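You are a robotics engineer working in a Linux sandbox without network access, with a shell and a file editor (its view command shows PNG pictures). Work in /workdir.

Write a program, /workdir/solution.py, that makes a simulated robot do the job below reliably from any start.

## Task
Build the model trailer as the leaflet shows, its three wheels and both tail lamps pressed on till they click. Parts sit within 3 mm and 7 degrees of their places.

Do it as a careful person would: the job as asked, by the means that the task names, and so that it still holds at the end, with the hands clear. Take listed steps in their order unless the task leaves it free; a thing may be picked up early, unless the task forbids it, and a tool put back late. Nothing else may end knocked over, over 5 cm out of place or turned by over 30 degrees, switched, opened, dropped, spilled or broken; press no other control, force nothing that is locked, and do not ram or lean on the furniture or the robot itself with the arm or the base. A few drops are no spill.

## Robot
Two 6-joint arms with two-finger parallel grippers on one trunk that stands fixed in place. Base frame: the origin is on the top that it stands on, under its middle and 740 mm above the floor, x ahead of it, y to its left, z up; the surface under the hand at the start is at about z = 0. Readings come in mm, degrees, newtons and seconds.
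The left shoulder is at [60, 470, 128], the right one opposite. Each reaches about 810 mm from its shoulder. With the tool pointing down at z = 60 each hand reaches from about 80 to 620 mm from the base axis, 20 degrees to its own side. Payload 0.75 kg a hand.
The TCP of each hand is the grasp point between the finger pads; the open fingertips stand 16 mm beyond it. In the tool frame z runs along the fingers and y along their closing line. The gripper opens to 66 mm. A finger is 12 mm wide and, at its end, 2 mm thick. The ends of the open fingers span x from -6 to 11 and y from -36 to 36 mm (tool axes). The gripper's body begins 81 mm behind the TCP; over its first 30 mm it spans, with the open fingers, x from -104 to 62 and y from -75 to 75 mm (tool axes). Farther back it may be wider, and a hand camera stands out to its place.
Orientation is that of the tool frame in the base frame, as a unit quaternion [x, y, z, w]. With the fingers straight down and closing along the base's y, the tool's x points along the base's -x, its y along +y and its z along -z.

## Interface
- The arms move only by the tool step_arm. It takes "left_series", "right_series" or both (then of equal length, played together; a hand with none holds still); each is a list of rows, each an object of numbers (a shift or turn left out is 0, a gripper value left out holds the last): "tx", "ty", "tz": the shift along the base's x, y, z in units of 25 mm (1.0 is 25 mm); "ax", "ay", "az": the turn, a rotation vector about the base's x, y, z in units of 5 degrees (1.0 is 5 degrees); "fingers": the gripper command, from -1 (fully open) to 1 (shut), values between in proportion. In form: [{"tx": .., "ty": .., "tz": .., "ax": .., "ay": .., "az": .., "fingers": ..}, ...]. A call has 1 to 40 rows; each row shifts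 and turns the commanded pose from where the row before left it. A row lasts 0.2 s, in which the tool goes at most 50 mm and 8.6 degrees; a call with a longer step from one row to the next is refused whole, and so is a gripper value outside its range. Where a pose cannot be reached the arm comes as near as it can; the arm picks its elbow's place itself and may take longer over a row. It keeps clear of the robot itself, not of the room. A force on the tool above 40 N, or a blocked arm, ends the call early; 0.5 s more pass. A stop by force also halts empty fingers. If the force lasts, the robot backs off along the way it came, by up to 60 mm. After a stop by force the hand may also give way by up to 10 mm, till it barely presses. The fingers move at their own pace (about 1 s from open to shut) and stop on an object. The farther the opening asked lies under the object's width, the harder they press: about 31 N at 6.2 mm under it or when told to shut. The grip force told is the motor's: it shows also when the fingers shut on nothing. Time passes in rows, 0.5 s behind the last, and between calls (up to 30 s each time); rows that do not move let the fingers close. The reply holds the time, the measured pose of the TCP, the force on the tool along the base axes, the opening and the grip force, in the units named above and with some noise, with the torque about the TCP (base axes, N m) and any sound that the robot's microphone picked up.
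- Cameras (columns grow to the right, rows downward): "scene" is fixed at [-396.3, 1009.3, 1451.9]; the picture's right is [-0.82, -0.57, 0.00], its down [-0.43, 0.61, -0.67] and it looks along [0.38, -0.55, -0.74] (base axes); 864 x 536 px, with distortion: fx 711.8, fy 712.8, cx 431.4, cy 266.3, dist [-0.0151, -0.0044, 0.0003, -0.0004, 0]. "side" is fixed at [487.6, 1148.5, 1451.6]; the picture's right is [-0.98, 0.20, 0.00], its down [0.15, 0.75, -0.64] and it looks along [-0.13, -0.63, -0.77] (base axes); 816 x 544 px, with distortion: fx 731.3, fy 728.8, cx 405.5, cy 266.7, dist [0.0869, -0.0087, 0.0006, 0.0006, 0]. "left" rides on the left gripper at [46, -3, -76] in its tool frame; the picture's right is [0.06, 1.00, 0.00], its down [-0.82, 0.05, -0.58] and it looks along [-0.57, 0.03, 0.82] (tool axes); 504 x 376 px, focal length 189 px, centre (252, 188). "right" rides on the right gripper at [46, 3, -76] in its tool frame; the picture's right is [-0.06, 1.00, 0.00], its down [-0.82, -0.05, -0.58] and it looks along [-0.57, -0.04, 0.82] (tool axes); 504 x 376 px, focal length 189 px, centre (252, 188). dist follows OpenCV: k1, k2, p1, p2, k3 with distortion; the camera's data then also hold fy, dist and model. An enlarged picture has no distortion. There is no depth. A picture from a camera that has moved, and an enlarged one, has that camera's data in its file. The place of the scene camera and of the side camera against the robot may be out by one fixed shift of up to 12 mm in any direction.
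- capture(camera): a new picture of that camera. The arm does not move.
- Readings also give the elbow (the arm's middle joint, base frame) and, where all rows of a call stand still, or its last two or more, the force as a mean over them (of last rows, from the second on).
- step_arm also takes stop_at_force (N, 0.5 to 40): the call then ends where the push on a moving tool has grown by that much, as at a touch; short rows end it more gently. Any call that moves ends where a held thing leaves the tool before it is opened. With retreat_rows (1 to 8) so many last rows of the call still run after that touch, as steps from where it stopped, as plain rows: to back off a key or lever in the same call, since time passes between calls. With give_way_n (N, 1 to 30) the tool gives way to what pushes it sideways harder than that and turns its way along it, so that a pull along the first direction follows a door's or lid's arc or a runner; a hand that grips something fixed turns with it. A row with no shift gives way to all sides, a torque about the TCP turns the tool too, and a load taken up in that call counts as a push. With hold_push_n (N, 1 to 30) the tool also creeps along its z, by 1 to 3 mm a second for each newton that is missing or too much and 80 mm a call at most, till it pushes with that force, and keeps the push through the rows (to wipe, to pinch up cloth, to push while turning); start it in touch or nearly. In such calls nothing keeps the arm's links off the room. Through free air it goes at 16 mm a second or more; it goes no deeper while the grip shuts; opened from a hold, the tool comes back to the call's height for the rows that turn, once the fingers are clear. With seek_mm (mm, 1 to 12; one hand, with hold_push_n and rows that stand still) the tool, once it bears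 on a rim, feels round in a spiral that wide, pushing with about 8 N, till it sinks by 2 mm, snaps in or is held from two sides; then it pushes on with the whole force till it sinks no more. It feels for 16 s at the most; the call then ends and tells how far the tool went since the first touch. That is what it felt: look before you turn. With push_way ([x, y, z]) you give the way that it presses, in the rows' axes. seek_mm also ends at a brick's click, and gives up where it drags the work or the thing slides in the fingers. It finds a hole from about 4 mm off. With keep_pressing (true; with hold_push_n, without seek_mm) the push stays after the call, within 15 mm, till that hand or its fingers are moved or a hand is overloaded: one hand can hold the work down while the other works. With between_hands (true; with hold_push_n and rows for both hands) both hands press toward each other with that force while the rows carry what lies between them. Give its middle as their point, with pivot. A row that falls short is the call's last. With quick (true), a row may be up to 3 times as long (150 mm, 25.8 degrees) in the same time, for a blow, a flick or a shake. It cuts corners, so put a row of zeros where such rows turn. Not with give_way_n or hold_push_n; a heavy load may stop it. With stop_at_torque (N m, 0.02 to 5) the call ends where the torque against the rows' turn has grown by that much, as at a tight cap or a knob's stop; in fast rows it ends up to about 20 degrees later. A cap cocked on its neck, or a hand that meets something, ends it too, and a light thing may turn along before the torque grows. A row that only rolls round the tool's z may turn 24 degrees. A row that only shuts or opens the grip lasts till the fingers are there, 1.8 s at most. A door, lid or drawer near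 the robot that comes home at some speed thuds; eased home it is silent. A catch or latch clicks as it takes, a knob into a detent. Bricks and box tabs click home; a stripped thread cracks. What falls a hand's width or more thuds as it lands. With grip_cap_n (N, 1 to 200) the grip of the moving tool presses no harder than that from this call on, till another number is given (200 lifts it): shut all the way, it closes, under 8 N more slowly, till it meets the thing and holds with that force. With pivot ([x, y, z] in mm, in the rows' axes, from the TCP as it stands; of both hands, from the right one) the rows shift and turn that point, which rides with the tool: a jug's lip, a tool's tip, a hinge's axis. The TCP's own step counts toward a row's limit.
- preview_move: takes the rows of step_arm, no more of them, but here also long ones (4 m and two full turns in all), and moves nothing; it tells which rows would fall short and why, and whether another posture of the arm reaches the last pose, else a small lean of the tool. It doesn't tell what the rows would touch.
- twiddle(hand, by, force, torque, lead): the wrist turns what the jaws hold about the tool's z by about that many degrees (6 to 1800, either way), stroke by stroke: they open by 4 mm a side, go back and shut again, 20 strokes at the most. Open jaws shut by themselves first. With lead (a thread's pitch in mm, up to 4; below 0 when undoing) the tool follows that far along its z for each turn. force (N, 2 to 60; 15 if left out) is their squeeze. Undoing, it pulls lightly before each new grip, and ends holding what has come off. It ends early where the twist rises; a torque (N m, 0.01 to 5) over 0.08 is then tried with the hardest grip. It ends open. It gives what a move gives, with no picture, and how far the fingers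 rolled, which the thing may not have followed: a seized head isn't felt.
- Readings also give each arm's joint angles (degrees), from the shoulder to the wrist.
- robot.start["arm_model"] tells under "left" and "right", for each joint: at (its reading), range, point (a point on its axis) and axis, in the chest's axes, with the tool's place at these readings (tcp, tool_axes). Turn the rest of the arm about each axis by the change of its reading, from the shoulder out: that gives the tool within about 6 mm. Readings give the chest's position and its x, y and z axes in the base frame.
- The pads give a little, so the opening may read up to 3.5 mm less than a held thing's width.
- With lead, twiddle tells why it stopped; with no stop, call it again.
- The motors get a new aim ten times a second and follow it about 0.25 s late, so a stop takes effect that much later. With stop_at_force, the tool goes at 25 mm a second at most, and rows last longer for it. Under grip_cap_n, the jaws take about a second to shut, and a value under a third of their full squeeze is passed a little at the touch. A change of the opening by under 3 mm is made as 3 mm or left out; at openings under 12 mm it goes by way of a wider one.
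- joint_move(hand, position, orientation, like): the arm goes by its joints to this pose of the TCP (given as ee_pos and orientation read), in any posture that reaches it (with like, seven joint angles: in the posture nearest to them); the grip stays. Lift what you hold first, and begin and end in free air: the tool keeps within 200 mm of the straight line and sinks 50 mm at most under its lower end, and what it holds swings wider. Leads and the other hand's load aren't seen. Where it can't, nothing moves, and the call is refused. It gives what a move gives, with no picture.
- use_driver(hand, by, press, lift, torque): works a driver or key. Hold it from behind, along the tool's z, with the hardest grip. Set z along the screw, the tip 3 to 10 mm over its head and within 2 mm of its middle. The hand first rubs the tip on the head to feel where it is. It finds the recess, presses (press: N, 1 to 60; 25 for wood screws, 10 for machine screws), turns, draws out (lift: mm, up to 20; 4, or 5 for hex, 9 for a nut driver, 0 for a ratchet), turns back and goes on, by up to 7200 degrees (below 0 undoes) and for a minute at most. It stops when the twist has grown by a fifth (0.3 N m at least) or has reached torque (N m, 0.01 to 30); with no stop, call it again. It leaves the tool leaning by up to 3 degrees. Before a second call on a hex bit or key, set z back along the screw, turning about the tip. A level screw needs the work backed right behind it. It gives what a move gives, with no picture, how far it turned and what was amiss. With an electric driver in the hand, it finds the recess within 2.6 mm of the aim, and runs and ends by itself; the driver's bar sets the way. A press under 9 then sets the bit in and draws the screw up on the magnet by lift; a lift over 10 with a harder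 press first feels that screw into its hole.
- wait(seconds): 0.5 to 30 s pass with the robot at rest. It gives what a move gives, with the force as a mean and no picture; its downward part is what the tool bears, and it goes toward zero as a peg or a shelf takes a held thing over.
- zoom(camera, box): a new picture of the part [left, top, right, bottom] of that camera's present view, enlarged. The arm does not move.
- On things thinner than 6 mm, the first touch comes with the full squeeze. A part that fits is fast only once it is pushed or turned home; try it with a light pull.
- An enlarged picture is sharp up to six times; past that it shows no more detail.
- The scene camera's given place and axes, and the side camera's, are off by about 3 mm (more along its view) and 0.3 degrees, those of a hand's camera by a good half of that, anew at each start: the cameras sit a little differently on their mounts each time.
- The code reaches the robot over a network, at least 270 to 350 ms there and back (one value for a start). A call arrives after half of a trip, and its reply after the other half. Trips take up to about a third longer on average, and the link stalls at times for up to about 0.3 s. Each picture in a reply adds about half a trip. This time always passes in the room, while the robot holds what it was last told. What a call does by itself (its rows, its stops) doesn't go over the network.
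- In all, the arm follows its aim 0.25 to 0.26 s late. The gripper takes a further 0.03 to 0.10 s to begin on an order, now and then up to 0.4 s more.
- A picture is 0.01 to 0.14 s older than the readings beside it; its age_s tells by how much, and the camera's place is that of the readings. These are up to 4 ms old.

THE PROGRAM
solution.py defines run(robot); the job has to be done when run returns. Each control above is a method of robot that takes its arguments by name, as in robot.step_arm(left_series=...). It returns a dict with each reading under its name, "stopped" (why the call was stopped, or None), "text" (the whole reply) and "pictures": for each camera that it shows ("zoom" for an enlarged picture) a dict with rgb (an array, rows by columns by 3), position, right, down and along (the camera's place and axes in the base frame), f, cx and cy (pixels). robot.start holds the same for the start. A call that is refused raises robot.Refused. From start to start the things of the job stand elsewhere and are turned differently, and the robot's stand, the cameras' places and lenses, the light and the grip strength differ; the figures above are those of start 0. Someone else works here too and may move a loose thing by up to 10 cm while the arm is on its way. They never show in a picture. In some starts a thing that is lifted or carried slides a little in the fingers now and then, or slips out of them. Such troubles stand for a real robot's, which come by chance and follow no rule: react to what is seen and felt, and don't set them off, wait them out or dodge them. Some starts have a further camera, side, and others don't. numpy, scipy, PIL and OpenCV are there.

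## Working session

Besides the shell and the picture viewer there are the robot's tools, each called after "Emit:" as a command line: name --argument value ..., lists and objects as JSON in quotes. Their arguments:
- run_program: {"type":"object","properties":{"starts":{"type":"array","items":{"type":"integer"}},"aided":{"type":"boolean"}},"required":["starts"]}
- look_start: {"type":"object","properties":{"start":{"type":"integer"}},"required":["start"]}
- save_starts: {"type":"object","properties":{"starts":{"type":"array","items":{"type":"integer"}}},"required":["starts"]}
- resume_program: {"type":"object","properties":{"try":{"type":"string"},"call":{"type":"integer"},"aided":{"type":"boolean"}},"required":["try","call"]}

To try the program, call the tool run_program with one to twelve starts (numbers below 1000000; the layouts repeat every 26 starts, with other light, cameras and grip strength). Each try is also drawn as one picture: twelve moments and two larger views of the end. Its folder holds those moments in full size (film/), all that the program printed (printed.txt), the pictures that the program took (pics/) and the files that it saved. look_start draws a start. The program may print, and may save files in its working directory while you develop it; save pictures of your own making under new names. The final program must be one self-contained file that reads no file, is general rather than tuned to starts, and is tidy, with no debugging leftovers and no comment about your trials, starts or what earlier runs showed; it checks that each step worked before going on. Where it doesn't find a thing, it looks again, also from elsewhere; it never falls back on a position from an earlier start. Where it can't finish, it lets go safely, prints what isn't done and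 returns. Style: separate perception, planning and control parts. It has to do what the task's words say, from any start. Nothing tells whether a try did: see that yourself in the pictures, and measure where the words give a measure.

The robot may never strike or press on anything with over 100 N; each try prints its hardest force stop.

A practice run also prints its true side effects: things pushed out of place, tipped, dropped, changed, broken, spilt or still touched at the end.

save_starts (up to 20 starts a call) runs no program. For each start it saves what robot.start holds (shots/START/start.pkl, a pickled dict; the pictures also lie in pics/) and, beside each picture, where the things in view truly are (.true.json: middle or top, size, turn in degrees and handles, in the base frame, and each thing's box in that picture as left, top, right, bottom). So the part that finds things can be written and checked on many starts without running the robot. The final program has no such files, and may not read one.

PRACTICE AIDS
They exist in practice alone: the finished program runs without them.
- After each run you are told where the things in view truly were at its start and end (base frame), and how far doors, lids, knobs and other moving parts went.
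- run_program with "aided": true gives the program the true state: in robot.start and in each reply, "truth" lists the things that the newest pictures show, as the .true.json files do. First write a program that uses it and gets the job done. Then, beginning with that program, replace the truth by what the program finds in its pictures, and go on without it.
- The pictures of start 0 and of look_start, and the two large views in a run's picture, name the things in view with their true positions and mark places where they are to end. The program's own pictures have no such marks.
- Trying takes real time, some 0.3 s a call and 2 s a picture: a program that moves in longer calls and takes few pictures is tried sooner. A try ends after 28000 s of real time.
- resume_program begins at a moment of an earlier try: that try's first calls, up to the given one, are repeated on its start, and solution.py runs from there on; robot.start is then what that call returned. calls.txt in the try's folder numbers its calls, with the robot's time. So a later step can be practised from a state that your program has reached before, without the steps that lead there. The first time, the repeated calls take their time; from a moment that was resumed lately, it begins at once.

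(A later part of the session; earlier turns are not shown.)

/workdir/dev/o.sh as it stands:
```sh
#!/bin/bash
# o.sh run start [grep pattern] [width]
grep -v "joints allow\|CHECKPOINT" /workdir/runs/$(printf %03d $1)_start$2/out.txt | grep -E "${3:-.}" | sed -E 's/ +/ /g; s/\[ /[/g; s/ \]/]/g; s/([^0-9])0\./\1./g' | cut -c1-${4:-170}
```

```bash
cd /workdir; cat src/12_models* ; cat dev/hooks.py; cat /tmp/xd.py
```

```text
def mirrors(sx=(1, -1), sy=(1, -1)):
    return [np.diag([a, b, 1., 1.]) for a in sx for b in sy]


# The chassis frame lies on the table under the middle of the four posts, with x to the rear.
DECK = 47.
AXLE = shift(8, 0, 28)
TRAILER_TOP = 90.
CHASSIS_MIDDLE = np.array([-57, 0, DECK])


def chassis_shape():
    s = Shape(2.5)
    s.box((-114, -48, 41), (96, 48, DECK), 0.7)
    for y in range(-30, 31, 10):
        s.line((-68, y, DECK + 0.1), (68, y, DECK + 0.1), Z, Z, kind=GROOVE)
    s.pocket((25.5, 17.5), (22.5, 14.5), DECK, 53)
    for M in mirrors():
        s.box((70, 38, DECK), (80, 48, 79), 0.5, "-x -y", M)
        for a, b in ((-5, -2.4), (2.4, 5)):
            s.box((64, 43 + a, DECK), (70, 43 + b, 79), 0.4, "+x", M)
            s.box((75 + a, 32, DECK), (75 + b, 38, 79), 0.4, "+y", M)
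        s.rod(2.4, 79, 90, M @ shift(75, 43))
        s.box((33, 48, 41), (45, 74, 45), 0.6, "-y", shift(8) @ M)
        s.rod(2.4, 45, 53, shift(8) @ M @ shift(39, 64))
    for M in mirrors(sx=(1,)):
        s.pocket((10.5, 17.5), (7.5, 15), DECK, 57, M @ shift(-99, 30.5))
        s.box((-7, 0, -7), (7, 53.8, 7), 1.2, "-y", AXLE @ M)
        s.box((87, 32, DECK), (91, 40, 55), 0.5, "", M)
        for x in (82, -100):
            s.rod(2.5, 2, 41, M @ shift(x, 34))
            s.ring(6, 2, T=M @ shift(x, 34))
    s.box_edges((-13, -13, DECK), (13, 13, 57), 1.0, "-y +y", shift(-99))
    s.ring(10.35, 57, 1, -1, 0.3, T=shift(-99))
    s.block((-13, -13, DECK), (13, 13, 56.7), shift(-99))
    s.box((-191, -6, 35), (-114, 6, 45), 1., "+x -x")
    s.box((-152, -8, 31), (-136, 8, 46.8), 1.2)
    s.ring(6, 2, T=shift(-178))
    s.block((-210, -6, 33), (-191, 6, 54))
    return s


TIP = 16.2


def finger_corners(back):
    """The corners of a finger's cross section, so far behind its tip."""
    x0, x1, y0, y1 = -2 - 0.37 * back, 8.1 + 0.19 * back, 0.1 * back, 1.56 + 0.46 * back
    return np.array([(x, y, TIP - back) for x, y in ((x1, y0), (x1, y1), (x0, y1), (x0, y0))])


def finger_shape(side):
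    """One finger in the tool frame, with its tip on the middle plane."""
    s = Shape(1.5)
    M = np.diag([1., side, 1., 1.])
    tip, root = finger_corners(0), finger_corners(20)
    faces = unit(np.cross(root - tip, np.roll(tip, -1, 0) - tip))
    s.solid(list(faces) + [Z], [(-FAR, n @ p) for n, p in zip(faces, tip)] + [(-60, TIP)], M)
    s.block((-20, 6, -56), (28, 26, -42), M)
    for k in range(4):
        s.line(tip[k], root[k], faces[k - 1], faces[k], T=M)
        s.line(tip[k - 1], tip[k], faces[k - 1], Z, T=M, weight=2)
    return s


def hand_shape():
    """The gripper's rail, its bracket and the wrist."""
    s = Shape()
    s.block((-25, -75, -112), (25, 75, -81))
    s.block((-104, -30, -140), (0, 30, -85))
    s.block((-35, -35, -230), (35, 35, -112))
    return s


def room_shape(stand):
    """What stands round the job: the trunk, the arms' bases, any wall beside the table, and the
    leaflet's stand with its foot at this x."""
    s = Shape()
    s.drum(26, 0, 1000)
    s.drum(54, 0, 60)
    for side in (1, -1):
        s.drum(65, 0, 170, shift(60, 470 * side))
        s.drum(104, 0, 94, shift(60, 470 * side))
        s.solid([side * Y], [(625, FAR)])
    s.solid([unit((1, 0, -0.4)), Y, Z], [(0, FAR), (-300, 280), (0, 340)], shift(stand))
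    return s


CHASSIS = chassis_shape()
FINGERS = {side: finger_shape(side) for side in (1, -1)}
HAND = hand_shape()


# development hooks: appended to the sources for practice runs only
import os as _os, pickle as _pickle, time as _time, traceback as _tb
np.set_printoptions(precision=2,suppress=True,linewidth=220)
_S=dict(n=0,t=0.,pic=0,t0=_time.time(),truth={},k=0)
def _fmt(a):
    if isinstance(a,(float,np.floating)): return f'{a:.2f}'
    return str(a)
def trace(*a,view=None,items=(),views=(),dump=None):
    tag=''
    vs=([view] if view is not None else [])+list(views)
    if vs or dump is not None:
        _os.makedirs('ov',exist_ok=True); _S['k']+=1; tag=f" [ov{_S['k']}]"
    if vs:
        ims=[]
        for v in vs:
            im=(255*(v.rgb/255.)**0.65).astype(np.uint8)
            for shape,T in items:
                o=Outline(shape,T,v.moved(v.T,[s for s in v.screens if s[0] is not shape]),[(s,U,0.) for s,U in items if U is not T])
                if len(o.places)==0: continue
                o.measure(T,4); e,t=o.match(T,1.0)
                for p,w in zip(o.origin,t): cv2.circle(im,(int(p[0]*16),int(p[1]*16)),12,(0,255,0) if w>0.5 else (255,0,0),-1,cv2.LINE_AA,4)
            ims.append(cv2.resize(im,(504,376)))
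        cv2.imwrite(f"ov/{_S['k']}.jpg",np.hstack(ims)[...,::-1])
    if vs or dump is not None:
        _pickle.dump(dict(a=[_fmt(x) for x in a],views=[(v.pic,v.T,[(U,g) for s,U,g in v.screens[:6]]) for v in vs],more=[[(s.normals,s.bounds,U,g) for s,U,g in v.screens[6:]] for v in vs],poses=[T for s,T in items],dump=dump,casts=[v.cast for v in vs]),open(f"ov/{_S['k']}.pkl",'wb'))
    open('out.txt','a').write(f"#{_S['n']} {_S['t']:.0f}s "+' '.join(_fmt(x) for x in a)+tag+'\n')
_call=Rig.call
def _logged(self,tool,**kw):
    _S['n']+=1
    try: r=_call(self,tool,**kw)
    except Trouble as e: trace('REFUSED',e); raise
    _S['t']=r.get('time',_S['t'])
    for t in r.get('truth') or []: _S['truth'].setdefault(t['name'],{})[_S['n']]=_S['truth'].get(t['name'],{}).get(_S['n'],[])+[t]
    for p in (r.get('pictures') or {}).values():
        _S['pic']+=1; _os.makedirs('raw',exist_ok=True); p['pic']=_S['pic']
        q=dict(p); q['rgb']=cv2.imencode('.png',np.asarray(p['rgb']))[1]; q['truth']=r.get('truth'); _pickle.dump(q,open(f"raw/{_S['pic']}.pkl",'wb'))
    extra=[l for l in r['text'].split('\n') if not l.startswith(('time','left_','right_','chest','taken','truth','left joints','right joints','stopped in','stops so'))]
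    if (extra or r['stopped']) and tool not in('zoom','capture'): trace('TEXT',r['stopped'],' | '.join(extra)[:400])
    if 'left_ee_pos' in r:
        with open('log.pkl','ab') as f: _pickle.dump((_S['n'],tool,kw,{k:v for k,v in r.items() if k not in('pictures','truth','text')}),f)
    return r
Rig.call=_logged
_vinit=View.__init__
def _vi(self,p,*a): _vinit(self,p,*a); self.pic=p.get('pic')
View.__init__=_vi
def snap(b,point,half=110,cam='side',name='snap'):
    v=View(b.rig.robot.start['pictures'][cam]) if cam in b.rig.robot.start.get('pictures',{}) else _S['fixed'][cam]
    c=v.project(point); h=half*v.f/norm(v.T[:3,3]-point)
    r=b.rig.call('zoom',camera=cam,box=[c[0]-1.34*h,c[1]-h,c[0]+1.34*h,c[1]+h]); trace(name,view=View(r['pictures']['zoom']))
def record(*a):
    with open('moves.pkl','ab') as f: _pickle.dump((_S['n'],)+a,f)
class _P(_pickle.Pickler):
    def persistent_id(self,o):
        if isinstance(o,Kind): return ('kind',o.name)
        if isinstance(o,Seat) and o in SEATS: return ('seat',o.name)
        if isinstance(o,type) and o.__name__ in globals() and globals()[o.__name__] is o and o.__module__==__name__: return ('class',o.__name__)
        if o is CHASSIS: return ('class','CHASSIS')
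        if o is _S.get('robot'): return ('robot','')
class _U(_pickle.Unpickler):
    def persistent_load(self,p):
        if p[0]=='kind': return [k for k in globals().values() if isinstance(k,Kind) and k.name==p[1]][0]
        if p[0]=='seat': return [k for k in SEATS if k.name==p[1]][0]
        return globals()[p[1]] if p[0]=='class' else _S.get('robot')
def checkpoint(b,name):
    rig=b.arms[0].rig; _S['robot']=rig.robot; _os.makedirs('cp',exist_ok=True)
    _S.setdefault('fixed',{c:View(p) for c,p in rig.robot.start.get('pictures',{}).items() if c in('side','scene')})
    for v in list(_S['fixed'].values())+[a.lens for a in rig.arms]: v.rgb=v.smooth=v.tones=None
    with open(f"cp/{_S['n']}.pkl",'wb') as f: _P(f).dump((b,{k:_S[k] for k in('n','t','fixed','truth')}))
    trace('CHECKPOINT',name)
def restore(robot,run,n):
    _S['robot']=robot
    b,s=_U(open(f'/workdir/runs/{run}/cp/{n}.pkl','rb')).load(); _S.update(s)
    for a in b.arms: a.stops=getattr(a,'stops',[])
    return b
_NAMES={'wheel':'trailer wheel','mudguard':'trailer mudguard','tool chest':'model tool chest','jerry can':'jerry can','gas bottle':'model gas bottle','long board':'long side board','short board':'short end board','roof rack':'roof rack','tent case':'roof tent case'}
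PATIENCE=6
_do=do_step
def do_step(scene,seats):
    _S['scene']=scene
    if seats is LEAFLET[0]: trace('missing',{k.name:n for k,n in missing_parts(scene).items() if n}); checkpoint(scene,'surveyed')
    _S['armed']=_S['rng'].random()<0.75; _S['nf']=0
    try: _do(scene,seats); ok=True
    except (Trouble,KeyboardInterrupt):
        ok=False; stand_clear(scene); _S['bad']=_S.get('bad',0)+1; scene.last_places=[]
    trace('DONE',seats[0].name,ok,'wall',round(_time.time()-_S['t0']),'cpu',round(_time.process_time()),'pics',_S['pic']); checkpoint(scene,seats[0].name)
    if _S.get('bad',0)>=3: raise Trouble('steps failed')
_go=go
def go(arm,goal,gap=None,floor=115.):
    if arm.held and _S.get('armed'):
        _S['armed']=False
        path=route(arm,goal,floor,[arm.held.points]); ways=np.clip(np.diff([arm.q]+list(path),axis=0)/0.02,-1,1)
        rows=arm.rows([arm.command(q,w) for q,w in zip(path,ways)])[:40]; k=int(_S['rng'].integers(1,len(rows)))
        rows[k][0]['fingers']=finger_order(arm.held.grasp.width+10); arm.rig.step({arm:rows[:k+2]})
        arm.rig.step({arm:[({},arm.aim)]*3}); arm.grip(0); arm.relax()
        p=arm.tool[:3,3]*(1,1,0.2); snap(_S['scene'],p,130,'scene',f'DROP {arm.held.kind.name} row {k}/{len(rows)} {arm.tool[:3,3].round()} gap {arm.gap}')
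        checkpoint(_S['scene'],'dropped'); raise Trouble('dropped by the test')
    _go(arm,goal,gap,floor)
_sv=survey
def survey(scene,kinds=KINDS):
    _sv(scene,kinds)
    if kinds is not KINDS and any(missing_parts(scene)[k] for k in kinds):
        _S['nf']+=1; trace('NOTFOUND')
        if _S['nf']>=2 or not any(p.kind in kinds for p in scene.loose): raise KeyboardInterrupt
    else: SURVEY_VIEWS[5:]=[]
_run=run
def run(robot):
    _S['rng']=np.random.default_rng(int(abs(sum(robot.start['left_ee_pos'])+sum(robot.start['right_contact_force']))*10))
    try: _run(robot)
    except Exception: trace(_tb.format_exc())
```

```bash
cd /workdir; cat dev/show.py; python dev/show.py 26_108:166 26_108:194 26_108:212 26_108:224; dev/o.sh 26 108 "TEXT|REFUSED" 200 | head -30
```

```text
import sys,os,glob,cv2,numpy as np
sys.path.insert(0,'/workdir/dev'); from view import sheet
if os.path.exists('/tmp/v.png'): os.remove('/tmp/v.png')
ims=[];L=[]
for a in sys.argv[1:]:
    r,n=a.split(':'); a,b=r.split('_'); d=f'/workdir/runs/{int(a):03d}_start{b}'
    d=glob.glob(d)[0] if glob.glob(d) else glob.glob(f'/workdir/runs/{int(a):03d}_*')[0]
    for k in n.split(','):
        ks=range(int(k.split('-')[0]),int(k.split('-')[-1])+1)
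        for k in ks:
            im=cv2.imread(f'{d}/ov/{k}.jpg')
            if im is None: continue
            for x in range(0,im.shape[1],504): ims.append(im[:,x:x+504,::-1]); L.append(f'{r}:{k}')
n=len(ims); cols=n if n<=3 else 2 if n==4 else 3 if n<=9 else 4
sheet(ims,'/tmp/v.png',cols,w=None if cols<4 else 420,labels=L)
#217 381s TEXT None heard: snap
#218 382s TEXT None heard: snap
#244 428s TEXT None heard: thud
#368 632s TEXT None heard: thud
#423 723s TEXT None heard: snap
#485 804s TEXT None heard: snap
#508 840s TEXT None heard: thud
#582 960s TEXT None heard: thud
#705 1158s TEXT None the left forearm leant on something, up to 5 N
#706 1159s TEXT None the left forearm leant on something, up to 8 N
#707 1160s TEXT None the left forearm leant on something, up to 8 N
#827 1443s TEXT None heard: thud
#897 1600s TEXT None heard: snap
#1862 2979s TEXT None heard: thud
```

View /tmp/v.png

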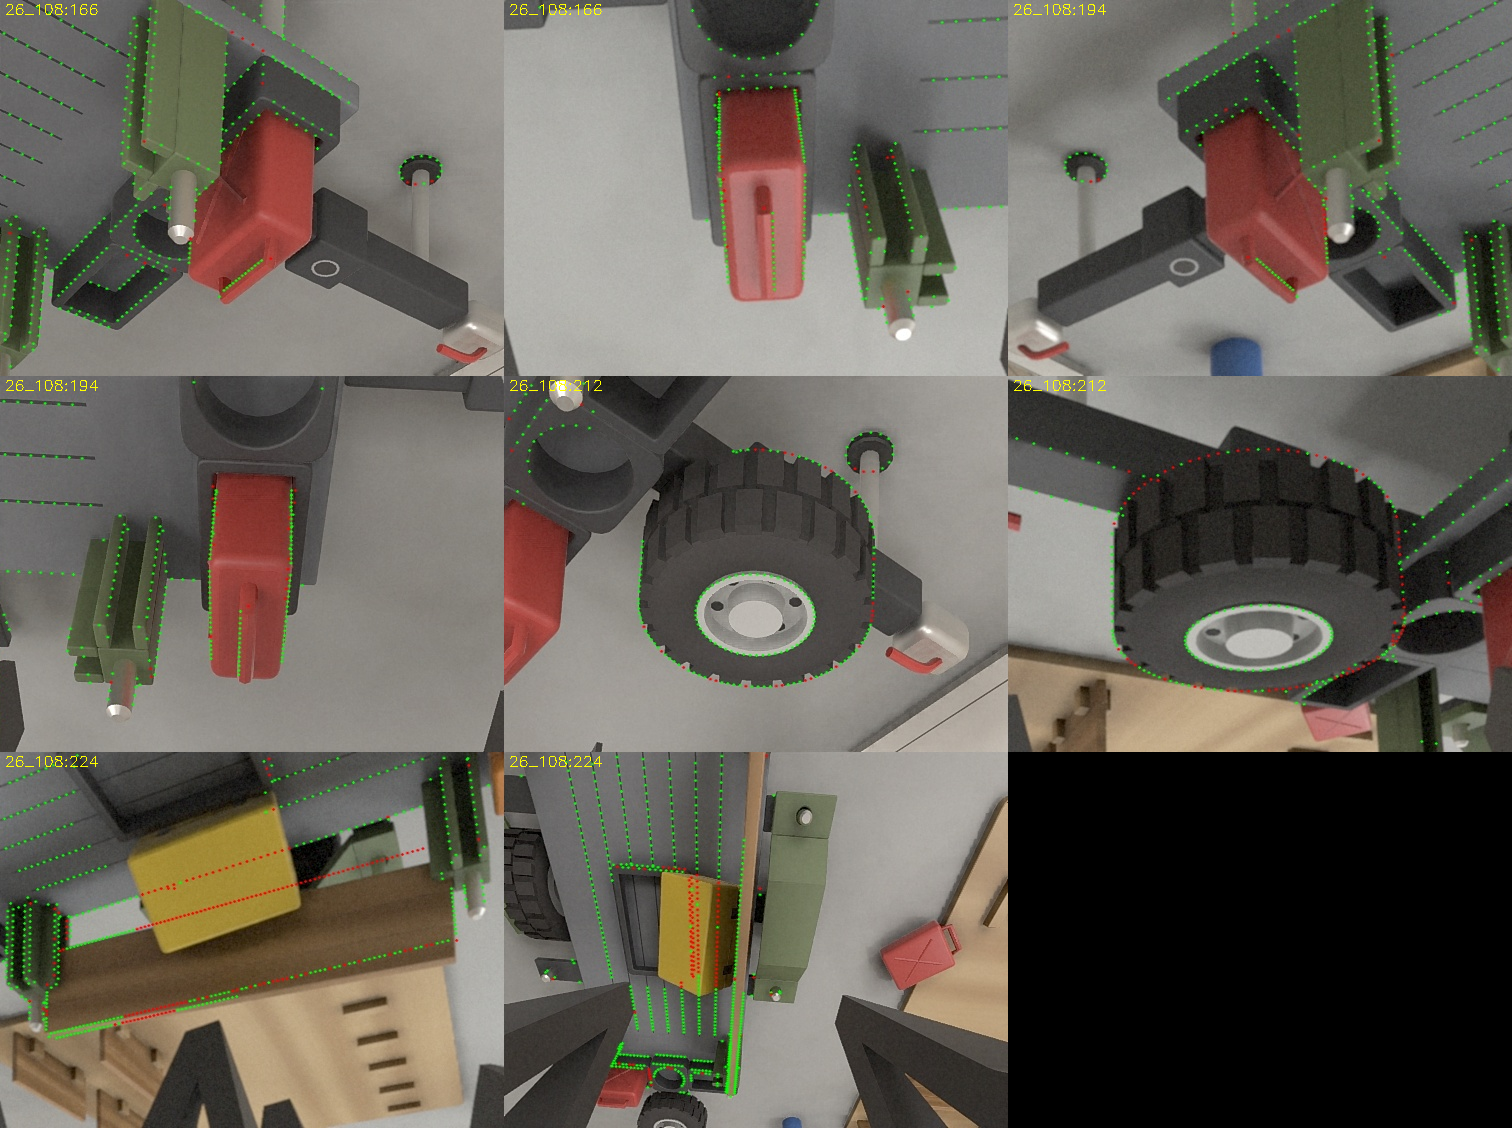

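```bash
cd /workdir; dev/o.sh 26 108 "^#(69[7-9]|7[0-4][0-9]) " 200; python dev/show.py 26_108:175-180; cat src/42_routes*
```

```text
#697 1130s inspect gas bottle 1.07 off [-.01 -.16 .27 .04 .06 -.] 1.08 [-.02 -.23 .27 -.13 .09 .] [.89 .86] [ov174]
#697 1130s === plan jerry can None left 33.17 29 [-.71 . -.71] [-53. 21. 115. -37. 78. -36.]
#700 1148s refit jerry can 1.07 [-.62 2.01 8.52 -10.62 -.15 -1.03] bottom 1.84 [ov175]
#703 1152s refit jerry can .99 [.51 .26 -.15 .22 .78 .09] bottom 1.86 [ov176]
#705 1158s TEXT None the left forearm leant on something, up to 5 N
#706 1159s TEXT None the left forearm leant on something, up to 8 N
#706 1159s gripped .00 29 miss [-20.97 3.01 -25.17] [-11.19 .82 -27.49]
#706 1159s TROUBLE the grip missed the jerry can
#707 1160s TEXT None the left forearm leant on something, up to 8 N
#716 1180s track left .86 534 [-4.02 16.16 .2 -.12 .04 -1.54] [ov177]
#717 1184s bring right 51 [. . -1.] 2 [245. 22. 10.] 180.00
#720 1190s track right .85 498 [.23 .75 .06 .15 -.02 -.05] [ov178]
#724 1198s gripped chassis 50.60 [.07 -.65 .11 .28 .03 -.17]
#726 1202s carried 50.60 [6. 17.1 -5.4]
#731 1209s track right .84 502 [-1.12 -2.9 -.12 -.05 .08 -.36] [ov179]
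#731 1209s === plan jerry can None right 38.88 29 [-1. . -.] [75. 10. 120. -. 50. 74.]
#733 1235s refit jerry can .80 [-.26 -.21 .35 -3.75 1.57 -.79] bottom .11 [ov180]
#736 1239s refit jerry can .75 [-.06 .27 .98 -1.99 -2.64 1.25] bottom -.20 [ov181]
#739 1245s gripped 28.10 29 miss [.18 1.68 .27] [.78 .68 .56]
#745 1264s === plan jerry can None right 32.14 29 [-.71 . -.71] [55. 25. 107. 36. 80. 36.]
#747 1280s refit jerry can 1.02 [-.92 .02 1.43 . -.02 -.37] bottom 1.43 [ov182]
# =============================================================================
# Planning: clear ways for the hands
# =============================================================================

DOWN = np.diag([-1., 1, -1, 1])
LOOSE_TOP = 60.


HAND_POINTS = np.vstack([lattice((-25, 25), (-75, -40, 0, 40, 75), (-81, -111)),
                         lattice((-104, -65), (-30, 0, 30), (-85, -140)),
                         lattice((62,), (-15, 15), (-70, -111)),
                         lattice((-35, 35), (-35, 35), (-150, -190, -230))])


@functools.lru_cache(64)
def finger_points(gap, backs=(0, 3, 7, 12, 18, 25, 33, 42, 52, 62)):
    corners = np.array([finger_corners(back) for back in backs])
    points = np.concatenate([corners + share * (corners[:, ::-1] - corners) for share in (0, 0.2, 0.4)])
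    points = points.reshape(-1, 3) + Y * gap / 2
    return np.vstack([points, points * (1, -1, 1)])


@functools.lru_cache(64)
def hand_points(gap):
    fingers = np.vstack([finger_corners(back) for back in (0, 30, 60)]) + Y * gap / 2
    return np.vstack([HAND_POINTS, fingers, fingers * (1, -1, 1)])


def within_reach(arm, T, reach=594.):
    """T, drawn toward the shoulder as far as the arm's length asks."""
    wrist = apply(T, -LINKS[5][:3, 3]) - arm.shoulder
    excess = norm(wrist[:2]) - np.sqrt(max(reach ** 2 - wrist[2] ** 2, 0))
    return shift(*-max(excess, 0) * unit(wrist[:2])) @ T


def bodies_apart(A, B):
    """How far the body of a hand at either pose is from an open hand at the other."""
    return min(HAND.clearance(apply(T, hand_points(OPEN))).min() for T in (inv(A) @ B, inv(B) @ A))


def hands_apart(A, B):
    """How far two open hands at these poses are from each other."""
    return min(bodies_apart(A, B), cdist(apply(A, hand_points(OPEN)), apply(B, hand_points(OPEN))).min() - 5)


def elbow_room(arm, T, load=()):
    """How far the hand at T, with these points of its load, is from the room and the other hand."""
    points = apply(T, np.vstack([hand_points(arm.gap), *load]))
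    others = apply(arm.other.tool, hand_points(arm.other.gap))
    return min(arm.rig.room.clearance(points).min(), cdist(points, others).min() - 5, hands_apart(T, arm.other.tool))


def viewpoint(arm, target, bearing, slant, distance, roll=0., offset=20.):
    """The tool pose whose camera sees a target at offset degrees from the fingers' direction. It
    looks slant degrees off the vertical and bearing degrees off the line from the shoulder."""
    line = np.asarray(target, float) - arm.shoulder
    sight = rot_z(np.arctan2(line[1], line[0]) / RAD + bearing) @ rot_y(-slant) @ DOWN @ rot_z(roll)
    return shift(*target) @ sight @ shift(z=-distance) @ rot_y(offset) @ shift(*-arm.calibration.mount[:3, 3])


def vantage(arm, target, slant, distance):
    """A pose that the arm reaches and whose camera sees a target at about this slant, if there is one."""
    tilts = sorted(itertools.product(range(-30, 61, 10), (0, 40, -40)), key=lambda t: abs(t[0]) + abs(t[1]) / 2)
    for more, bearing in tilts:
        T = viewpoint(arm, target, bearing, slant + more, distance, offset=10)
        if abs(slant + more) < 60 and leeway(arm.shoulder, arm.joints(T)) > 0 and elbow_room(arm, T) > 20:
            return T
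    return None


def lookout(arm, target, others):
    """A pose from which the hand sees a target from its own side, clear of the other hand at these poses."""
    poses = [viewpoint(arm, target, bearing, 52, distance, offset=8)
             for distance, bearing in ((260, 0), (275, 0), (290, 0), (305, 0), (290, 20), (290, -20), (330, 0), (360, 0))]
    return max(poses, key=lambda T: min(20, 20 + 5 * leeway(arm.shoulder, arm.joints(T)), *(hands_apart(T, U) for U in others)))


def route(arm, goal, floor, load=()):
    """Joint angles that lead to a pose: up till everything is above floor, across, and down."""
    points = np.vstack([hand_points(OPEN), *load])

    def raised(T, height):
        return within_reach(arm, shift(z=max(0, height - apply(T, points)[:, 2].min())) @ T)

    def rise(T, height):
        lift = raised(T, height)[2, 3] - T[2, 3]
        return [arm.joints(within_reach(arm, shift(z=z) @ T)) for z in np.linspace(0, lift, int(lift / 20 + 1.99))[1:]]

    def sweep(a, b, height):
        count = int((np.abs(b - a) / (4, 4, 5, 7, 7, 7)).max()) + 1
        path = []
        for q in np.linspace(a, b, count + 1)[1:]:
            higher = arm.joints(raised(arm.calibration.tool(q), height - 3))
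            path.append(q + wrap(higher - q))
        return path

    best = None
    for height, tuck in ((0, 0), (0, 25), (50, 0), (50, 25), (50, 45), (120, 45)):
        up = [arm.q] + rise(arm.tool, floor + height)
        down = rise(goal, floor + height)[::-1] + [arm.joints(goal)]
        middle = (up[-1] + down[0]) / 2 + np.array([0, -0.8, 1, 0, -0.2, 0]) * tuck
        across = sweep(up[-1], middle, floor + height) + sweep(middle, down[0], floor + height)
        room = [min(elbow_room(arm, arm.calibration.tool(q), load), 15 + 5 * leeway(arm.shoulder, q))
                for q in [up[-1]] + across]
        if best is None or min(room) > best[0]:
            best = min(room), up[1:] + across + down[1:]
        if min(room) >= min(15, room[0], room[-1]) - 1:
            break
    return best[1]
```

View /tmp/v.png

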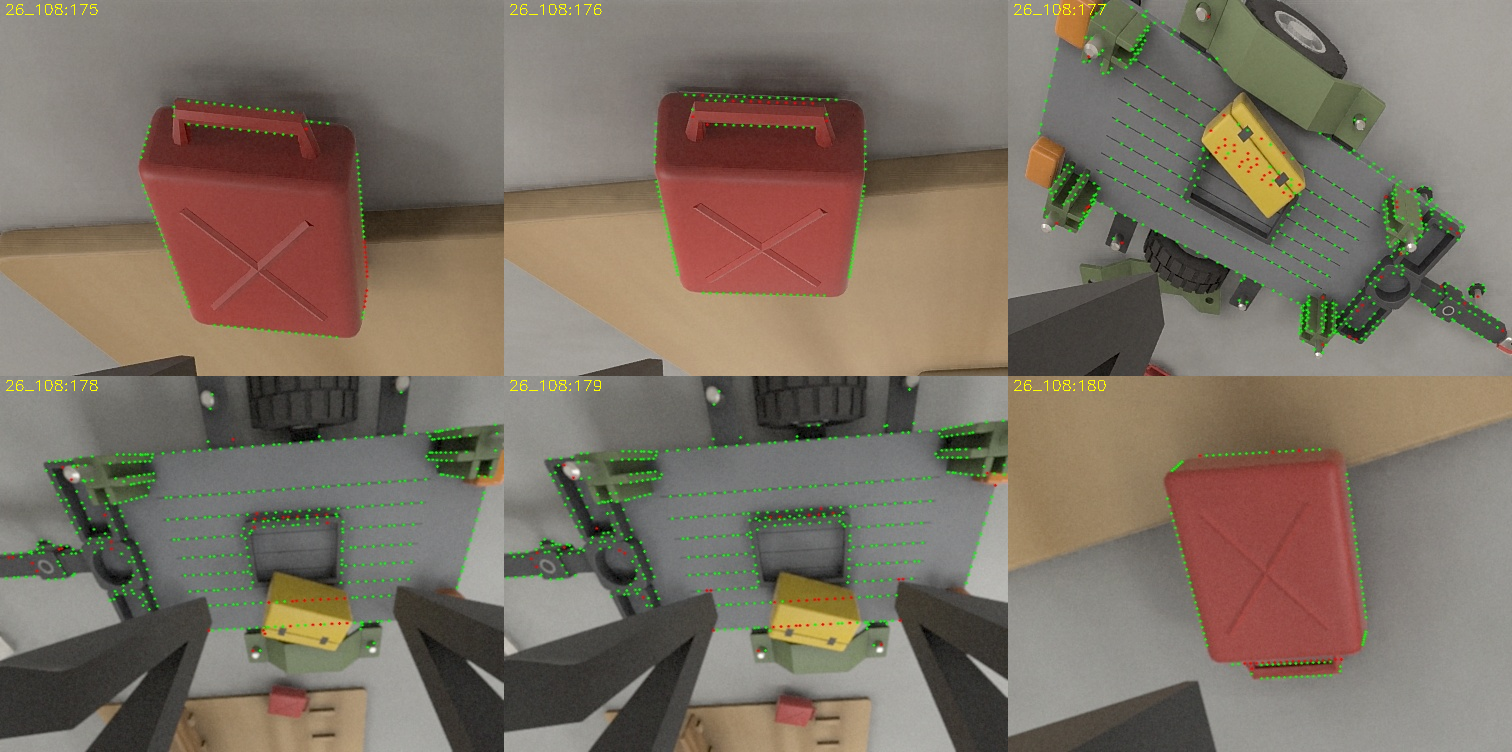

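```bash
cd /workdir; cat src/44_grasps*
```

```text
# =============================================================================
# Planning: where the parts go and how to hold them
# =============================================================================

PINCH = np.array([3., 0., 11.])
# Where one hand passes a part to the other.
MEETING = np.array([270., -110., 190.])


class Seat:
    """A part's place in the chassis frame; it slides there along its own -z, over this depth.
    A part that clicks stands out less than its click once it has."""

    def __init__(self, name, kind, T, depth, click=None):
        self.name, self.kind, self.T, self.depth, self.click = name, kind, T, depth, click
        self.sideways = abs(T[2, 2]) < 0.5
        self.short = 3. if self.sideways else 0.

    def target(self, chassis):
        """Where a hand lets go of the part."""
        return chassis @ self.T @ shift(z=self.short)

    def nearest(self, T):
        """The seated pose that a part at T comes to with the least turn."""
        return self.kind.nearest(self.T, T)

    def offset(self, T):
        """How far a part at T is shifted and turned off its seat, in the seat's axes."""
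        return (difference(self.nearest(T), T).reshape(2, 3) @ self.T[:3, :3]).ravel()

    def has_entered(self, T):
        """Whether all of the leading end of a part at T is past the mouth."""
        sunk = self.depth - (apply(T, self.kind.nose) - apply(self.nearest(T), self.kind.nose)) @ self.T[:3, 2]
        return sunk.mean() > min(3.1, 0.55 * self.depth) and sunk.min() > 1.8 and norm(self.offset(T)[:2]) < 3

    def holds(self, T, out=0.):
        """Whether a part at T sits well within what the task allows, or only so much farther out."""
        off = self.offset(T)
        return np.hypot(norm(off[:2]), max(0, off[2] - out)) < 2.2 and norm(off[3:]) < 5.5 + out


SIDES = (("left", -1), ("right", 1))
LEAFLET = [
    [Seat(f"{n} wheel", WHEEL, AXLE @ rot_x(-90 * s) @ shift(z=64), 11, 0.9) for n, s in SIDES],
    [Seat(f"{n} mudguard", MUDGUARD, shift(8, 64 * s, 45), 10) for n, s in SIDES],
    [Seat(f"{n} tail lamp", LAMP, shift(89, 36 * s, DECK - 0.5), 8.5, 0.45) for n, s in SIDES],
    [Seat("tool chest", CHEST, shift(z=DECK), 6)],
    [*(Seat(f"{n} jerry can", CAN, shift(-99, 30.5 * s, DECK), 10) for n, s in SIDES),
     Seat("gas bottle", BOTTLE, shift(-99, 0, DECK), 10)],
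    [Seat("spare wheel", WHEEL, shift(-144, 0, 57), 11, 0.9)],
    [Seat(f"{n} side board", LONG_BOARD, shift(0, 43 * s, DECK), 32) for n, s in SIDES],
    [Seat(f"{n} end board", SHORT_BOARD, shift(75 * s, 0, DECK) @ rot_z(90), 32) for n, s in (("front", -1), ("rear", 1))],
    [Seat("roof rack", RACK, shift(z=79), 12)],
    [Seat("tent case", TENT, shift(z=87), 5)],
]
SEATS = [seat for step in LEAFLET for seat in step]


def missing_parts(scene):
    """How many parts of each kind are neither on the trailer nor known to be somewhere."""
    known = [thing.kind for thing in [*scene.loose, *scene.mounted] + [arm.held for arm in scene.arms if arm.held]]
    return {kind: max(0, sum(seat.kind is kind for seat in SEATS) - known.count(kind)) for kind in KINDS}


class Grasp:
    """A way to hold a part; T is the tool's pose in the part's frame. A frail grasp,
    at the part's very edge, only serves to draw it out of a tight place."""

    def __init__(self, point, closing, approach, width, frailty=0.):
        self.point, self.width, self.frailty = np.array(point, float), width, frailty
        self.T = pose(np.array([np.cross(closing, approach), closing, approach]).T, point) @ shift(*-PINCH)

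    def centred(self, H):
        """A part's pose in the tool frame after the fingers have shut on it."""
        point = apply(H, self.point)
        return shift(*point * (1, 0, 1)) @ aligning(H[:3, :3] @ self.T[:3, 1], Y) @ shift(*-point) @ H

    def slid(self, H):
        """The grasp after the part has slid to this pose in the tool frame."""
        return Grasp(apply(inv(H), PINCH), H[1, :3], H[2, :3], self.width)


def grasps_at(grips, angles):
    """The grasps at these grips, turned by these angles about the closing axis."""
    for (point, axis, *terms), angle, flip in itertools.product(grips, angles, (1, -1)):
        yield Grasp(point, flip * axis, turn(axis * angle)[:3, :3] @ (-X if axis[2] else -Z), *terms)


def is_handy(kind, grasp):
    """Whether the part stays out of the palm and, if it is round, the fingers point at its axis."""
    aside = max(abs(np.cross(grasp.point, grasp.T[:3, 2])[2]), grasp.point[:2] @ grasp.T[:2, 2])
    return apply(inv(grasp.T), kind.points)[:, 2].min() > -50 and not (kind.round and aside > 1)


GRASPS = {kind: [grasp for grasp in grasps_at(kind.grips, np.arange(-180, 180, 7.5)) if is_handy(kind, grasp)] for kind in KINDS}


def hand_room(T, gaps, obstacles):
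    """How far a hand at T is from obstacles, each a shape with its pose, while its fingers go from
    the narrow to the wide gap. The hand's body counts as nearer."""
    fingers, room = np.vstack([finger_points(gap) for gap in gaps]), 10.
    for shape, U in obstacles:
        to_shape = inv(U) @ T
        points = apply(inv(to_shape), shape.edges[:, :3])
        points[:, 1] = np.abs(points[:, 1])
        if (high := points[:, 2] < -55).any():
            room = min(room, HAND.clearance(points[high]).min() - 12)
        points[:, 1] -= np.clip(points[:, 1] - 1 - 0.25 * (TIP - points[:, 2]), gaps[0] / 2, gaps[1] / 2)
        if (near := (np.abs(points[:, :2]) < 40).all(1) & (points[:, 2] < TIP + room)).any():
            room = min(room, (FINGERS[1].clearance(points[near]) - shape.edges[near, 12]).min())
        room = min(room, shape.least_clearance(apply(to_shape, fingers), room))
    return room


def ease(arm, T, gaps, obstacles, floor, ways):
    """How well a hand can stand at T, draw back, and move off by each of these shifts; below 0 it cannot."""
    slant = np.arccos(np.clip(-T[2, 2], -1, 1)) / RAD
    if slant > 65 or norm(apply(T, -LINKS[5][:3, 3]) - arm.shoulder) > 620:
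        return -100.
    poses = [T @ shift(z=-40), T] + [shift(*way) @ T for way in ways]

    def swept(poses):
        return np.vstack([apply(U, hand_points(gaps[1] if k else OPEN)) for k, U in enumerate(poses)])

    checks = (lambda: 4 * (apply(T, finger_points(gaps[1]))[:, 2].min() - floor),
              lambda: apply(T, HAND_POINTS)[:, 2].min() - floor - 11,
              lambda: min(leeway(arm.shoulder, arm.joints(U)) for U in poses) / 2,
              lambda: arm.rig.room.least_clearance(swept(poses), 25) / 2 - 3,
              lambda: guard_room(arm.shoulder, swept(map(arm.order_for, poses[:3]))) / 2,
              lambda: hand_room(T, gaps, obstacles))
    margin = FAR
    for check in checks:
        margin = min(margin, check())
        if margin <= 0:
            return margin
    q = arm.joints(T)
    strain = (slant / 30) ** 2 + (max(0, 60 - q[2]) / 18) ** 2 + (q[5] / 130) ** 2
    return (12 + min(margin, 3) + 0.1 * min(margin, 8) - strain) * 0.6 ** sum(norm(difference(T, U)) < 20 for U in arm.stops)


def pick_opening(grasp):
    return min(OPEN, grasp.width + 9)


def drop_opening(grasp):
    return grasp.width + 4


class Plan:
    """Which arm takes which part with which grasp, and the poses of the part before and after; each is the
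    one among the part's symmetries that suits the grasp. By a sequel the other arm takes the part over."""

    def __init__(self, score, part, arm, grasp, source, target, sequel=None):
        self.score, self.part, self.arm, self.grasp = score, part, arm, grasp
        self.source, self.target, self.sequel = source, target, sequel


def best_way(arm, kind, grasp, place, *terms):
    """The ease of a grasp on a part at a place, and the pose among its symmetries that gives it."""
    return max(((ease(arm, place @ S @ grasp.T, *terms), place @ S) for S in kind.symmetries), key=lambda way: way[0])


def way_to_pick(scene, arm, part, grasp):
    floor = min(part.points[:, 2].min(), LEVELS[1])
    return best_way(arm, part.kind, grasp, part.T, (grasp.width, pick_opening(grasp)), scene.obstacles(part.middle, part), floor, [30 * Z])


def way_to_put(scene, arm, part, grasp, target, depth=0):
    """The ease of sliding a part over this depth to a target, and the part's best pose there."""
    out = target[:3, 2] * (depth + 8) if depth else 10 * Z
    obstacles = scene.obstacles(target[:3, 3], part)
    score, T = best_way(arm, part.kind, grasp, target, (grasp.width - 1, drop_opening(grasp)), obstacles, 0, [out, out + 20 * Z])
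    if score > 3 and part.kind is LAMP:
        eye, foot = apply(inv(scene.chassis) @ T, [apply(grasp.T, arm.calibration.mount[:3, 3]), 2 * Z])
        score -= 3 * scene.trailer.hides(eye, foot[None], slack=12)[0]
    return score - grasp.frailty * (FAR if depth else 1), T


def way_to_offer(scene, arm, part, grasp, sequel):
    """The ease of holding a part out for the other arm's plan, and the part's best pose there."""
    taker = sequel.source @ sequel.grasp.T
    obstacles = [(shape, T) for shape, T, _ in hand_screens(taker, pick_opening(sequel.grasp), 0)[:2]]
    score, T = best_way(arm, part.kind, grasp, sequel.source, (grasp.width, drop_opening(grasp)), obstacles, 0, [])
    return min(score - grasp.frailty * FAR, bodies_apart(taker, T @ grasp.T) - 10), T


def way_to_seat(scene, arm, seat):
    """The pose at which an arm can leave its part in a seat, as it holds it now; None if it cannot."""
    score, target = way_to_put(scene, arm, arm.held, arm.held.grasp, seat.target(scene.chassis), seat.depth)
    trace("hold", score)
    return target if score > -0.7 else None


def side_view(scene, arm, part, grasp):
    """A pose off the way to a grasp, from which the hand sees the part at another angle."""
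    gaps, obstacles = (pick_opening(grasp), OPEN), scene.obstacles(part.middle, part)
    poses = [shift(z=z) @ part.T @ grasp.T @ shift(0, y, -40) for z in (20, 45) for y in (35, -35)]
    best = max(poses, key=lambda T: ease(arm, T, gaps, obstacles, 0, []) - T[2, 3] / 50)
    return best if ease(arm, best, gaps, obstacles, 0, []) > 0 else part.T @ grasp.T @ shift(z=-50)


def all_ways(way, scene, part, *terms, holds=None):
    """What the function way tells for each hold, an arm with a grasp, that will do."""
    holds = holds or itertools.product(scene.arms, GRASPS[part.kind])
    ways = {(arm, grasp): way(scene, arm, part, grasp, *terms) for arm, grasp in holds}
    return {hold: way for hold, way in ways.items() if way[0] > 0}


def best_of(plans):
    return max(filter(None, plans), key=lambda plan: plan.score, default=None)


def joined(part, picks, puts, sequel=None):
    """The best plan that picks and puts a part with one arm and one grasp, if there is any."""
    return best_of(Plan(picks[hold][0] + 1.5 * puts[hold][0], part, *hold, picks[hold][1], puts[hold][1], sequel)
                   for hold in picks if hold in puts)


def free_spot(scene, arm, part):
    """The place on the bare table where this arm has most room to set a part down."""
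    taken = [TABLE_CELLS[scene.bareness < 0], [(FAR, 0, 0)]] + [p.points for p in scene.loose if p is not part]
    cells = lattice(range(130, 431, 10), range(-220, 221, 10), (0,))
    room = np.min([cdist(cells[:, :2], np.vstack(taken)[:, :2]).min(1), scene.rig.room.clearance(cells + 5 * Z) - 30,
                   HULL.clearance(apply(inv(scene.chassis), cells)) - 15], 0)
    stretch = np.linalg.norm((cells - arm.shoulder)[:, :2], axis=1)
    return cells[np.argmax(np.minimum(room, part.kind.radius + 40) - 0.05 * np.abs(stretch - 360) - np.maximum(stretch - 520, 0))]


def resting_poses(scene, arm, part):
    spot = free_spot(scene, arm, part)
    return [shift(*spot) @ rot_z(yaw) @ shift(*-apply(rest, part.kind.middle)[:2]) @ rest
            for rest in part.kind.rests for yaw in range(0, 180 if abs(rest[2, 2]) > 0.95 else 360, 30)]


def plan_relay(scene, part, picks, ends):
    """The first of the fewest moves over the table that lead from these ways to pick to any of these ways to end."""
    def best_onward(ways):
        plans = [(plan.score + score, plan) for score, onward in stations if (plan := joined(part, ways, onward))]
        return max(plans, key=lambda p: p[0], default=(0, None))

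    spots = [T for arm in scene.arms for T in resting_poses(scene, arm, part)]
    for holds, moves in ((dict.fromkeys(itertools.chain(picks, *ends)), 1), (None, 3)):
        stations, rests = [(0, ways) for ways in ends], [all_ways(way_to_put, scene, part, T, holds=holds) for T in spots]
        for _ in range(moves):
            stations = [(score, ways) for ways in rests if (score := best_onward(ways)[0])]
            if plan := best_onward(picks)[1]:
                return plan
    return None


def plan_hand_over(scene, part, picks, puts):
    """The plan that passes a part to a hand that has one of these ways to put it, or a first move toward that."""
    offers = {}
    for taker in scene.arms:
        grasps = sorted((grasp for arm, grasp in puts if arm is taker), key=lambda grasp: -puts[taker, grasp][0])
        for grasp, slant, roll in itertools.product(grasps[:3], (40, 55), range(0, 360, 90)):
            T = shift(*MEETING) @ rot_x(-slant * taker.side) @ DOWN @ rot_z(roll)
            if ease(taker, T, (grasp.width, OPEN), [], 0, [-90 * T[:3, 2], -90 * T[:3, 2] - 40 * Z]) > 0:
                sequel = Plan(0, part, taker, grasp, T @ inv(grasp.T), puts[taker, grasp][1])
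                offers[sequel] = all_ways(way_to_offer, scene, part, sequel, holds=[(taker.other, g) for g in GRASPS[part.kind]])
    return (best_of(joined(part, picks, ways, sequel) for sequel, ways in offers.items())
            or plan_relay(scene, part, picks, offers.values()))


def plan_clearing(scene, part):
    """The plan that sets a part where there is room, the same way up."""
    picks = all_ways(way_to_pick, scene, part)
    spots = [T for arm in scene.arms for T in resting_poses(scene, arm, part) if abs(T[2, 2] - part.T[2, 2]) < 0.4]
    return best_of(joined(part, picks, all_ways(way_to_put, scene, part, T)) for T in spots[::2])


def lies_on(scene, part, seat):
    return seat.kind.shape.clearance(apply(inv(seat.target(scene.chassis)), np.vstack([part.points, part.middle]))).min() < 1


def plan_move(scene, seats):
    """The plan that takes a loose part to one of these seats, with that seat. Failing that, it sets
    a part on the table, to be gripped anew or to be out of the way."""
    picks, puts = {}, {}
    for seat in sorted(seats, key=lambda s: not any(lies_on(scene, part, s) for part in scene.loose)):
        parts = [part for part in scene.loose if part.kind is seat.kind]
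        parts = [part for part in parts if lies_on(scene, part, seat)] or parts
        picks.update({part: all_ways(way_to_pick, scene, part) for part in parts if part not in picks})
        puts[seat] = all_ways(way_to_put, scene, parts[-1], seat.target(scene.chassis), seat.depth)
        plan = best_of(joined(part, picks[part], puts[seat]) for part in parts)
        if plan:
            return plan, seat
    for seat, part in itertools.product(seats, picks):
        if part.kind is seat.kind and picks[part] and puts[seat]:
            plan = plan_relay(scene, part, picks[part], [puts[seat]]) or plan_hand_over(scene, part, picks[part], puts[seat])
            if plan:
                return plan, plan.sequel and seat
    hemmed = [part.middle for part in picks] if any(puts.values()) else [seats[0].target(scene.chassis)[:3, 3]]
    for part in sorted(scene.loose, key=lambda p: cdist(p.points, hemmed).min()):
        plan = part not in picks and cdist(part.points, hemmed).min() < 60 and plan_clearing(scene, part)
        if plan:
            return plan, None
    return None, None


# =============================================================================
# Planning: bringing the chassis to where both arms reach all of it
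# =============================================================================

HULL = Shape()
for corner, opposite in (((-114, -48), (96, 48)), ((-38, -76), (54, 76)), ((-210, -10), (-114, 10))):
    HULL.block((*corner, -FAR), (*opposite, FAR))
HULL_CORNERS = np.array([(-210, 0, 45), (96, 48, 45), (96, -48, 45), (96, 0, 45), (-114, 48, 45), (-114, -48, 45)])
CHASSIS_GRIPS = [((0, 0, 52.7), X, 51), ((0, 0, 52.7), Y, 35)]


def work_pose(stand):
    """Where the chassis is to stand, between the trunk and the leaflet's stand."""
    return shift(np.clip(stand - 197, 230, 245), 22) @ rot_z(180)


def chassis_paths(scene, goal):
    """Ways for the chassis, best first, each with its room among the loose parts: to a pivot, round it, and to the goal."""
    start, points = scene.chassis, np.vstack([(FAR, 0, 0)] + [p.points[::3] for p in scene.loose if abs(p.middle[1]) < 300])
    first, last = (apply(T, CHASSIS_MIDDLE)[:2] for T in (start, goal))
    yaw, swing = yaw_of(start), wrap(yaw_of(goal) - yaw_of(start))
    keys = [[(*first, 0), (*last, swing)]]
    for pivot, angle in itertools.product(grid(60, 20)[:, :2] + (285, 0), (swing, swing - 360 * np.sign(swing))):
        keys.append([(*first, 0), (*pivot, 0), (*pivot, angle), (*last, angle)])
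    paths = []
    for key in map(np.array, keys):
        legs = [np.linspace(a, b, int((np.abs(b - a) / (12, 12, 5)).max()) + 2)[1:] for a, b in zip(key, key[1:])]
        poses = [shift(x, y) @ rot_z(yaw + angle) @ shift(*-CHASSIS_MIDDLE[:2]) for x, y, angle in np.vstack(legs)]
        room = min(HULL.clearance(apply(inv(T), points)).min() for T in poses)
        walls = min(scene.rig.room.clearance(apply(T, HULL_CORNERS)).min() for T in poses)
        paths.append((0.1 * len(poses) - np.clip(room, 0, 20) - 3 * min(walls, 15), room, poses))
    return [path[1:] for path in sorted(paths, key=lambda path: path[0])]


def plan_chassis_move(scene, goal):
    """The arm, the grasp and the poses that bring the chassis as far toward the goal as one grip can."""
    options = []
    for rank, (room, poses) in enumerate(chassis_paths(scene, goal)[:6]):
        lifted = [shift(z=10 if room > 5 else LOOSE_TOP + 8) @ T for T in [scene.chassis] + poses]
        for arm, grasp in itertools.product(scene.arms, grasps_at(CHASSIS_GRIPS, (-15, 0, 15))):
            score = ease(arm, scene.chassis @ grasp.T, (grasp.width + 4, pick_opening(grasp)), [(scene.trailer, shift(z=-3) @ scene.chassis)], 0, [45 * Z])
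            count = len(list(itertools.takewhile(lambda T: leeway(arm.shoulder, arm.joints(T @ grasp.T)) > 1, lifted)))
            if score > 0 and count > 1:
                options.append((40 * count / len(lifted) + score + grasp.width / 8 - rank, arm, grasp, lifted[:count]))
    return max(options, key=lambda option: option[0])[1:] if options else None
```

```bash
cd /workdir; R=26; . dev/f.sh; f 108 698 712 | cut -c1-220; cat src/05_kin.py; cat dev/f.sh
```

```text
#700 1148s refit jerry can 1.07 [-.62 2.01 8.52 -10.62 -.15 -1.03] bottom 1.84 [ov175]
#703 1152s refit jerry can .99 [.51 .26 -.15 .22 .78 .09] bottom 1.86 [ov176]
#705 1158s TEXT None the left forearm leant on something, up to 5 N
#706 1159s TEXT None the left forearm leant on something, up to 8 N
#706 1159s gripped .00 29 miss [-20.97 3.01 -25.17] [-11.19 .82 -27.49]
#706 1159s TROUBLE the grip missed the jerry can
#707 1160s TEXT None the left forearm leant on something, up to 8 N
# =============================================================================
# The arm's build
# =============================================================================

JOINT_AXES = (Z, Y, Y, Z, Y, Z)
LINKS = [shift(*p) for p in ((0, 0, 0), (59.55, 0, 300), (0, 0, 300), (0, 0, 0), (0, 0, 0), (0, 0, 199.7))]
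# The joints' ranges, less the stretched or folded elbow and the straight wrist.
JOINT_RANGES = np.array([(-170, 170), (-100, 66), (30, 159), (-170, 170), (12, 122), (-171, 171)])
# Round-topped posts (x, y to either side, z, radius) about an arm's foot, which the robot keeps its hand out of.
GUARDS = np.array([(-14, 68, 64, 49), (41, 27, 54, 75)])


def chain(shoulder, q):
    """The tool's pose at these joint angles, with each joint's place and axis."""
    T, places, axes = shift(*shoulder), [], []
    for angle, axis, link in zip(q, JOINT_AXES, LINKS):
        places.append(T[:3, 3])
        axes.append(T[:3, :3] @ axis)
        T = T @ turn(axis * angle) @ link
    return T, np.array(places), np.array(axes)


def joints_for(shoulder, T):
    """The joint angles that give this tool pose, or come nearest to it."""
    wrist = apply(T, -LINKS[5][:3, 3]) - shoulder
    upper, fore = norm(LINKS[1][:3, 3]), LINKS[2][2, 3]
    crank = np.arcsin(LINKS[1][0, 3] / upper)
    bend = np.arccos(np.clip((wrist @ wrist - upper ** 2 - fore ** 2) / (2 * upper * fore), -1, 0.99))
    lean = np.arctan2(norm(wrist[:2]), wrist[2]) - np.arctan2(fore * np.sin(bend), upper + fore * np.cos(bend))
    q = np.array([np.arctan2(wrist[1], wrist[0]), lean - crank, bend + crank]) / RAD
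    M = (rot_z(q[0]) @ rot_y(q[1] + q[2])).T @ T
    hand = np.arctan2(M[1, 2], M[0, 2]), np.arccos(np.clip(M[2, 2], -1, 1)), np.arctan2(M[2, 1], -M[2, 0])
    return np.concatenate([q, np.array(hand) / RAD])


def leeway(shoulder, q):
    """About how far the joints may turn till one is at its end or the elbow is beyond the table."""
    x, y, _ = shoulder + apply(rot_z(q[0]) @ rot_y(q[1]), LINKS[1][:3, 3])
    return min((q - JOINT_RANGES[:, 0]).min(), (JOINT_RANGES[:, 1] - q).min(), (555 - abs(y)) / 5, (x + 80) / 5)


def guard_room(shoulder, points):
    """How far these points are from the guards of an arm's foot."""
    x, y, z = (points - shoulder * (1, 1, 0)).T[..., None]
    return (np.hypot(np.hypot(x - GUARDS[:, 0], abs(y) - GUARDS[:, 1]), np.maximum(z - GUARDS[:, 2], 0)) - GUARDS[:, 3]).min()


def joint_loads(shoulder, q, force=np.zeros(3)):
    """The torques (N m) of the arm's weight on its joints, and those that a force of the tool takes."""
    T, places, axes = chain(shoulder, q)

    def torques(point, load, count=6):
        return (np.cross(point - places, load) * axes).sum(1) / 1000 * (np.arange(6) < count)

    weight = (torques(apply(T, -110 * Z), -8.8 * Z) + torques(places[2:4].mean(0), -6.4 * Z, 3)
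              + torques((places[1] + 2 * places[2]) / 3, -7.8 * Z, 2))
    return weight, torques(apply(T, 10 * Z), force)


f () 
{ 
    dev/o.sh $R $1 . 200 | awk -F'[# ]' -v a=$2 -v b=$3 '$2>=a && $2<=b' | grep -v "nofind\|survey\|align" | sed -E 's/\[[.0-9]+ [.0-9]+\] moved.*\[ov/[ov/' | cut -c1-140
}
```

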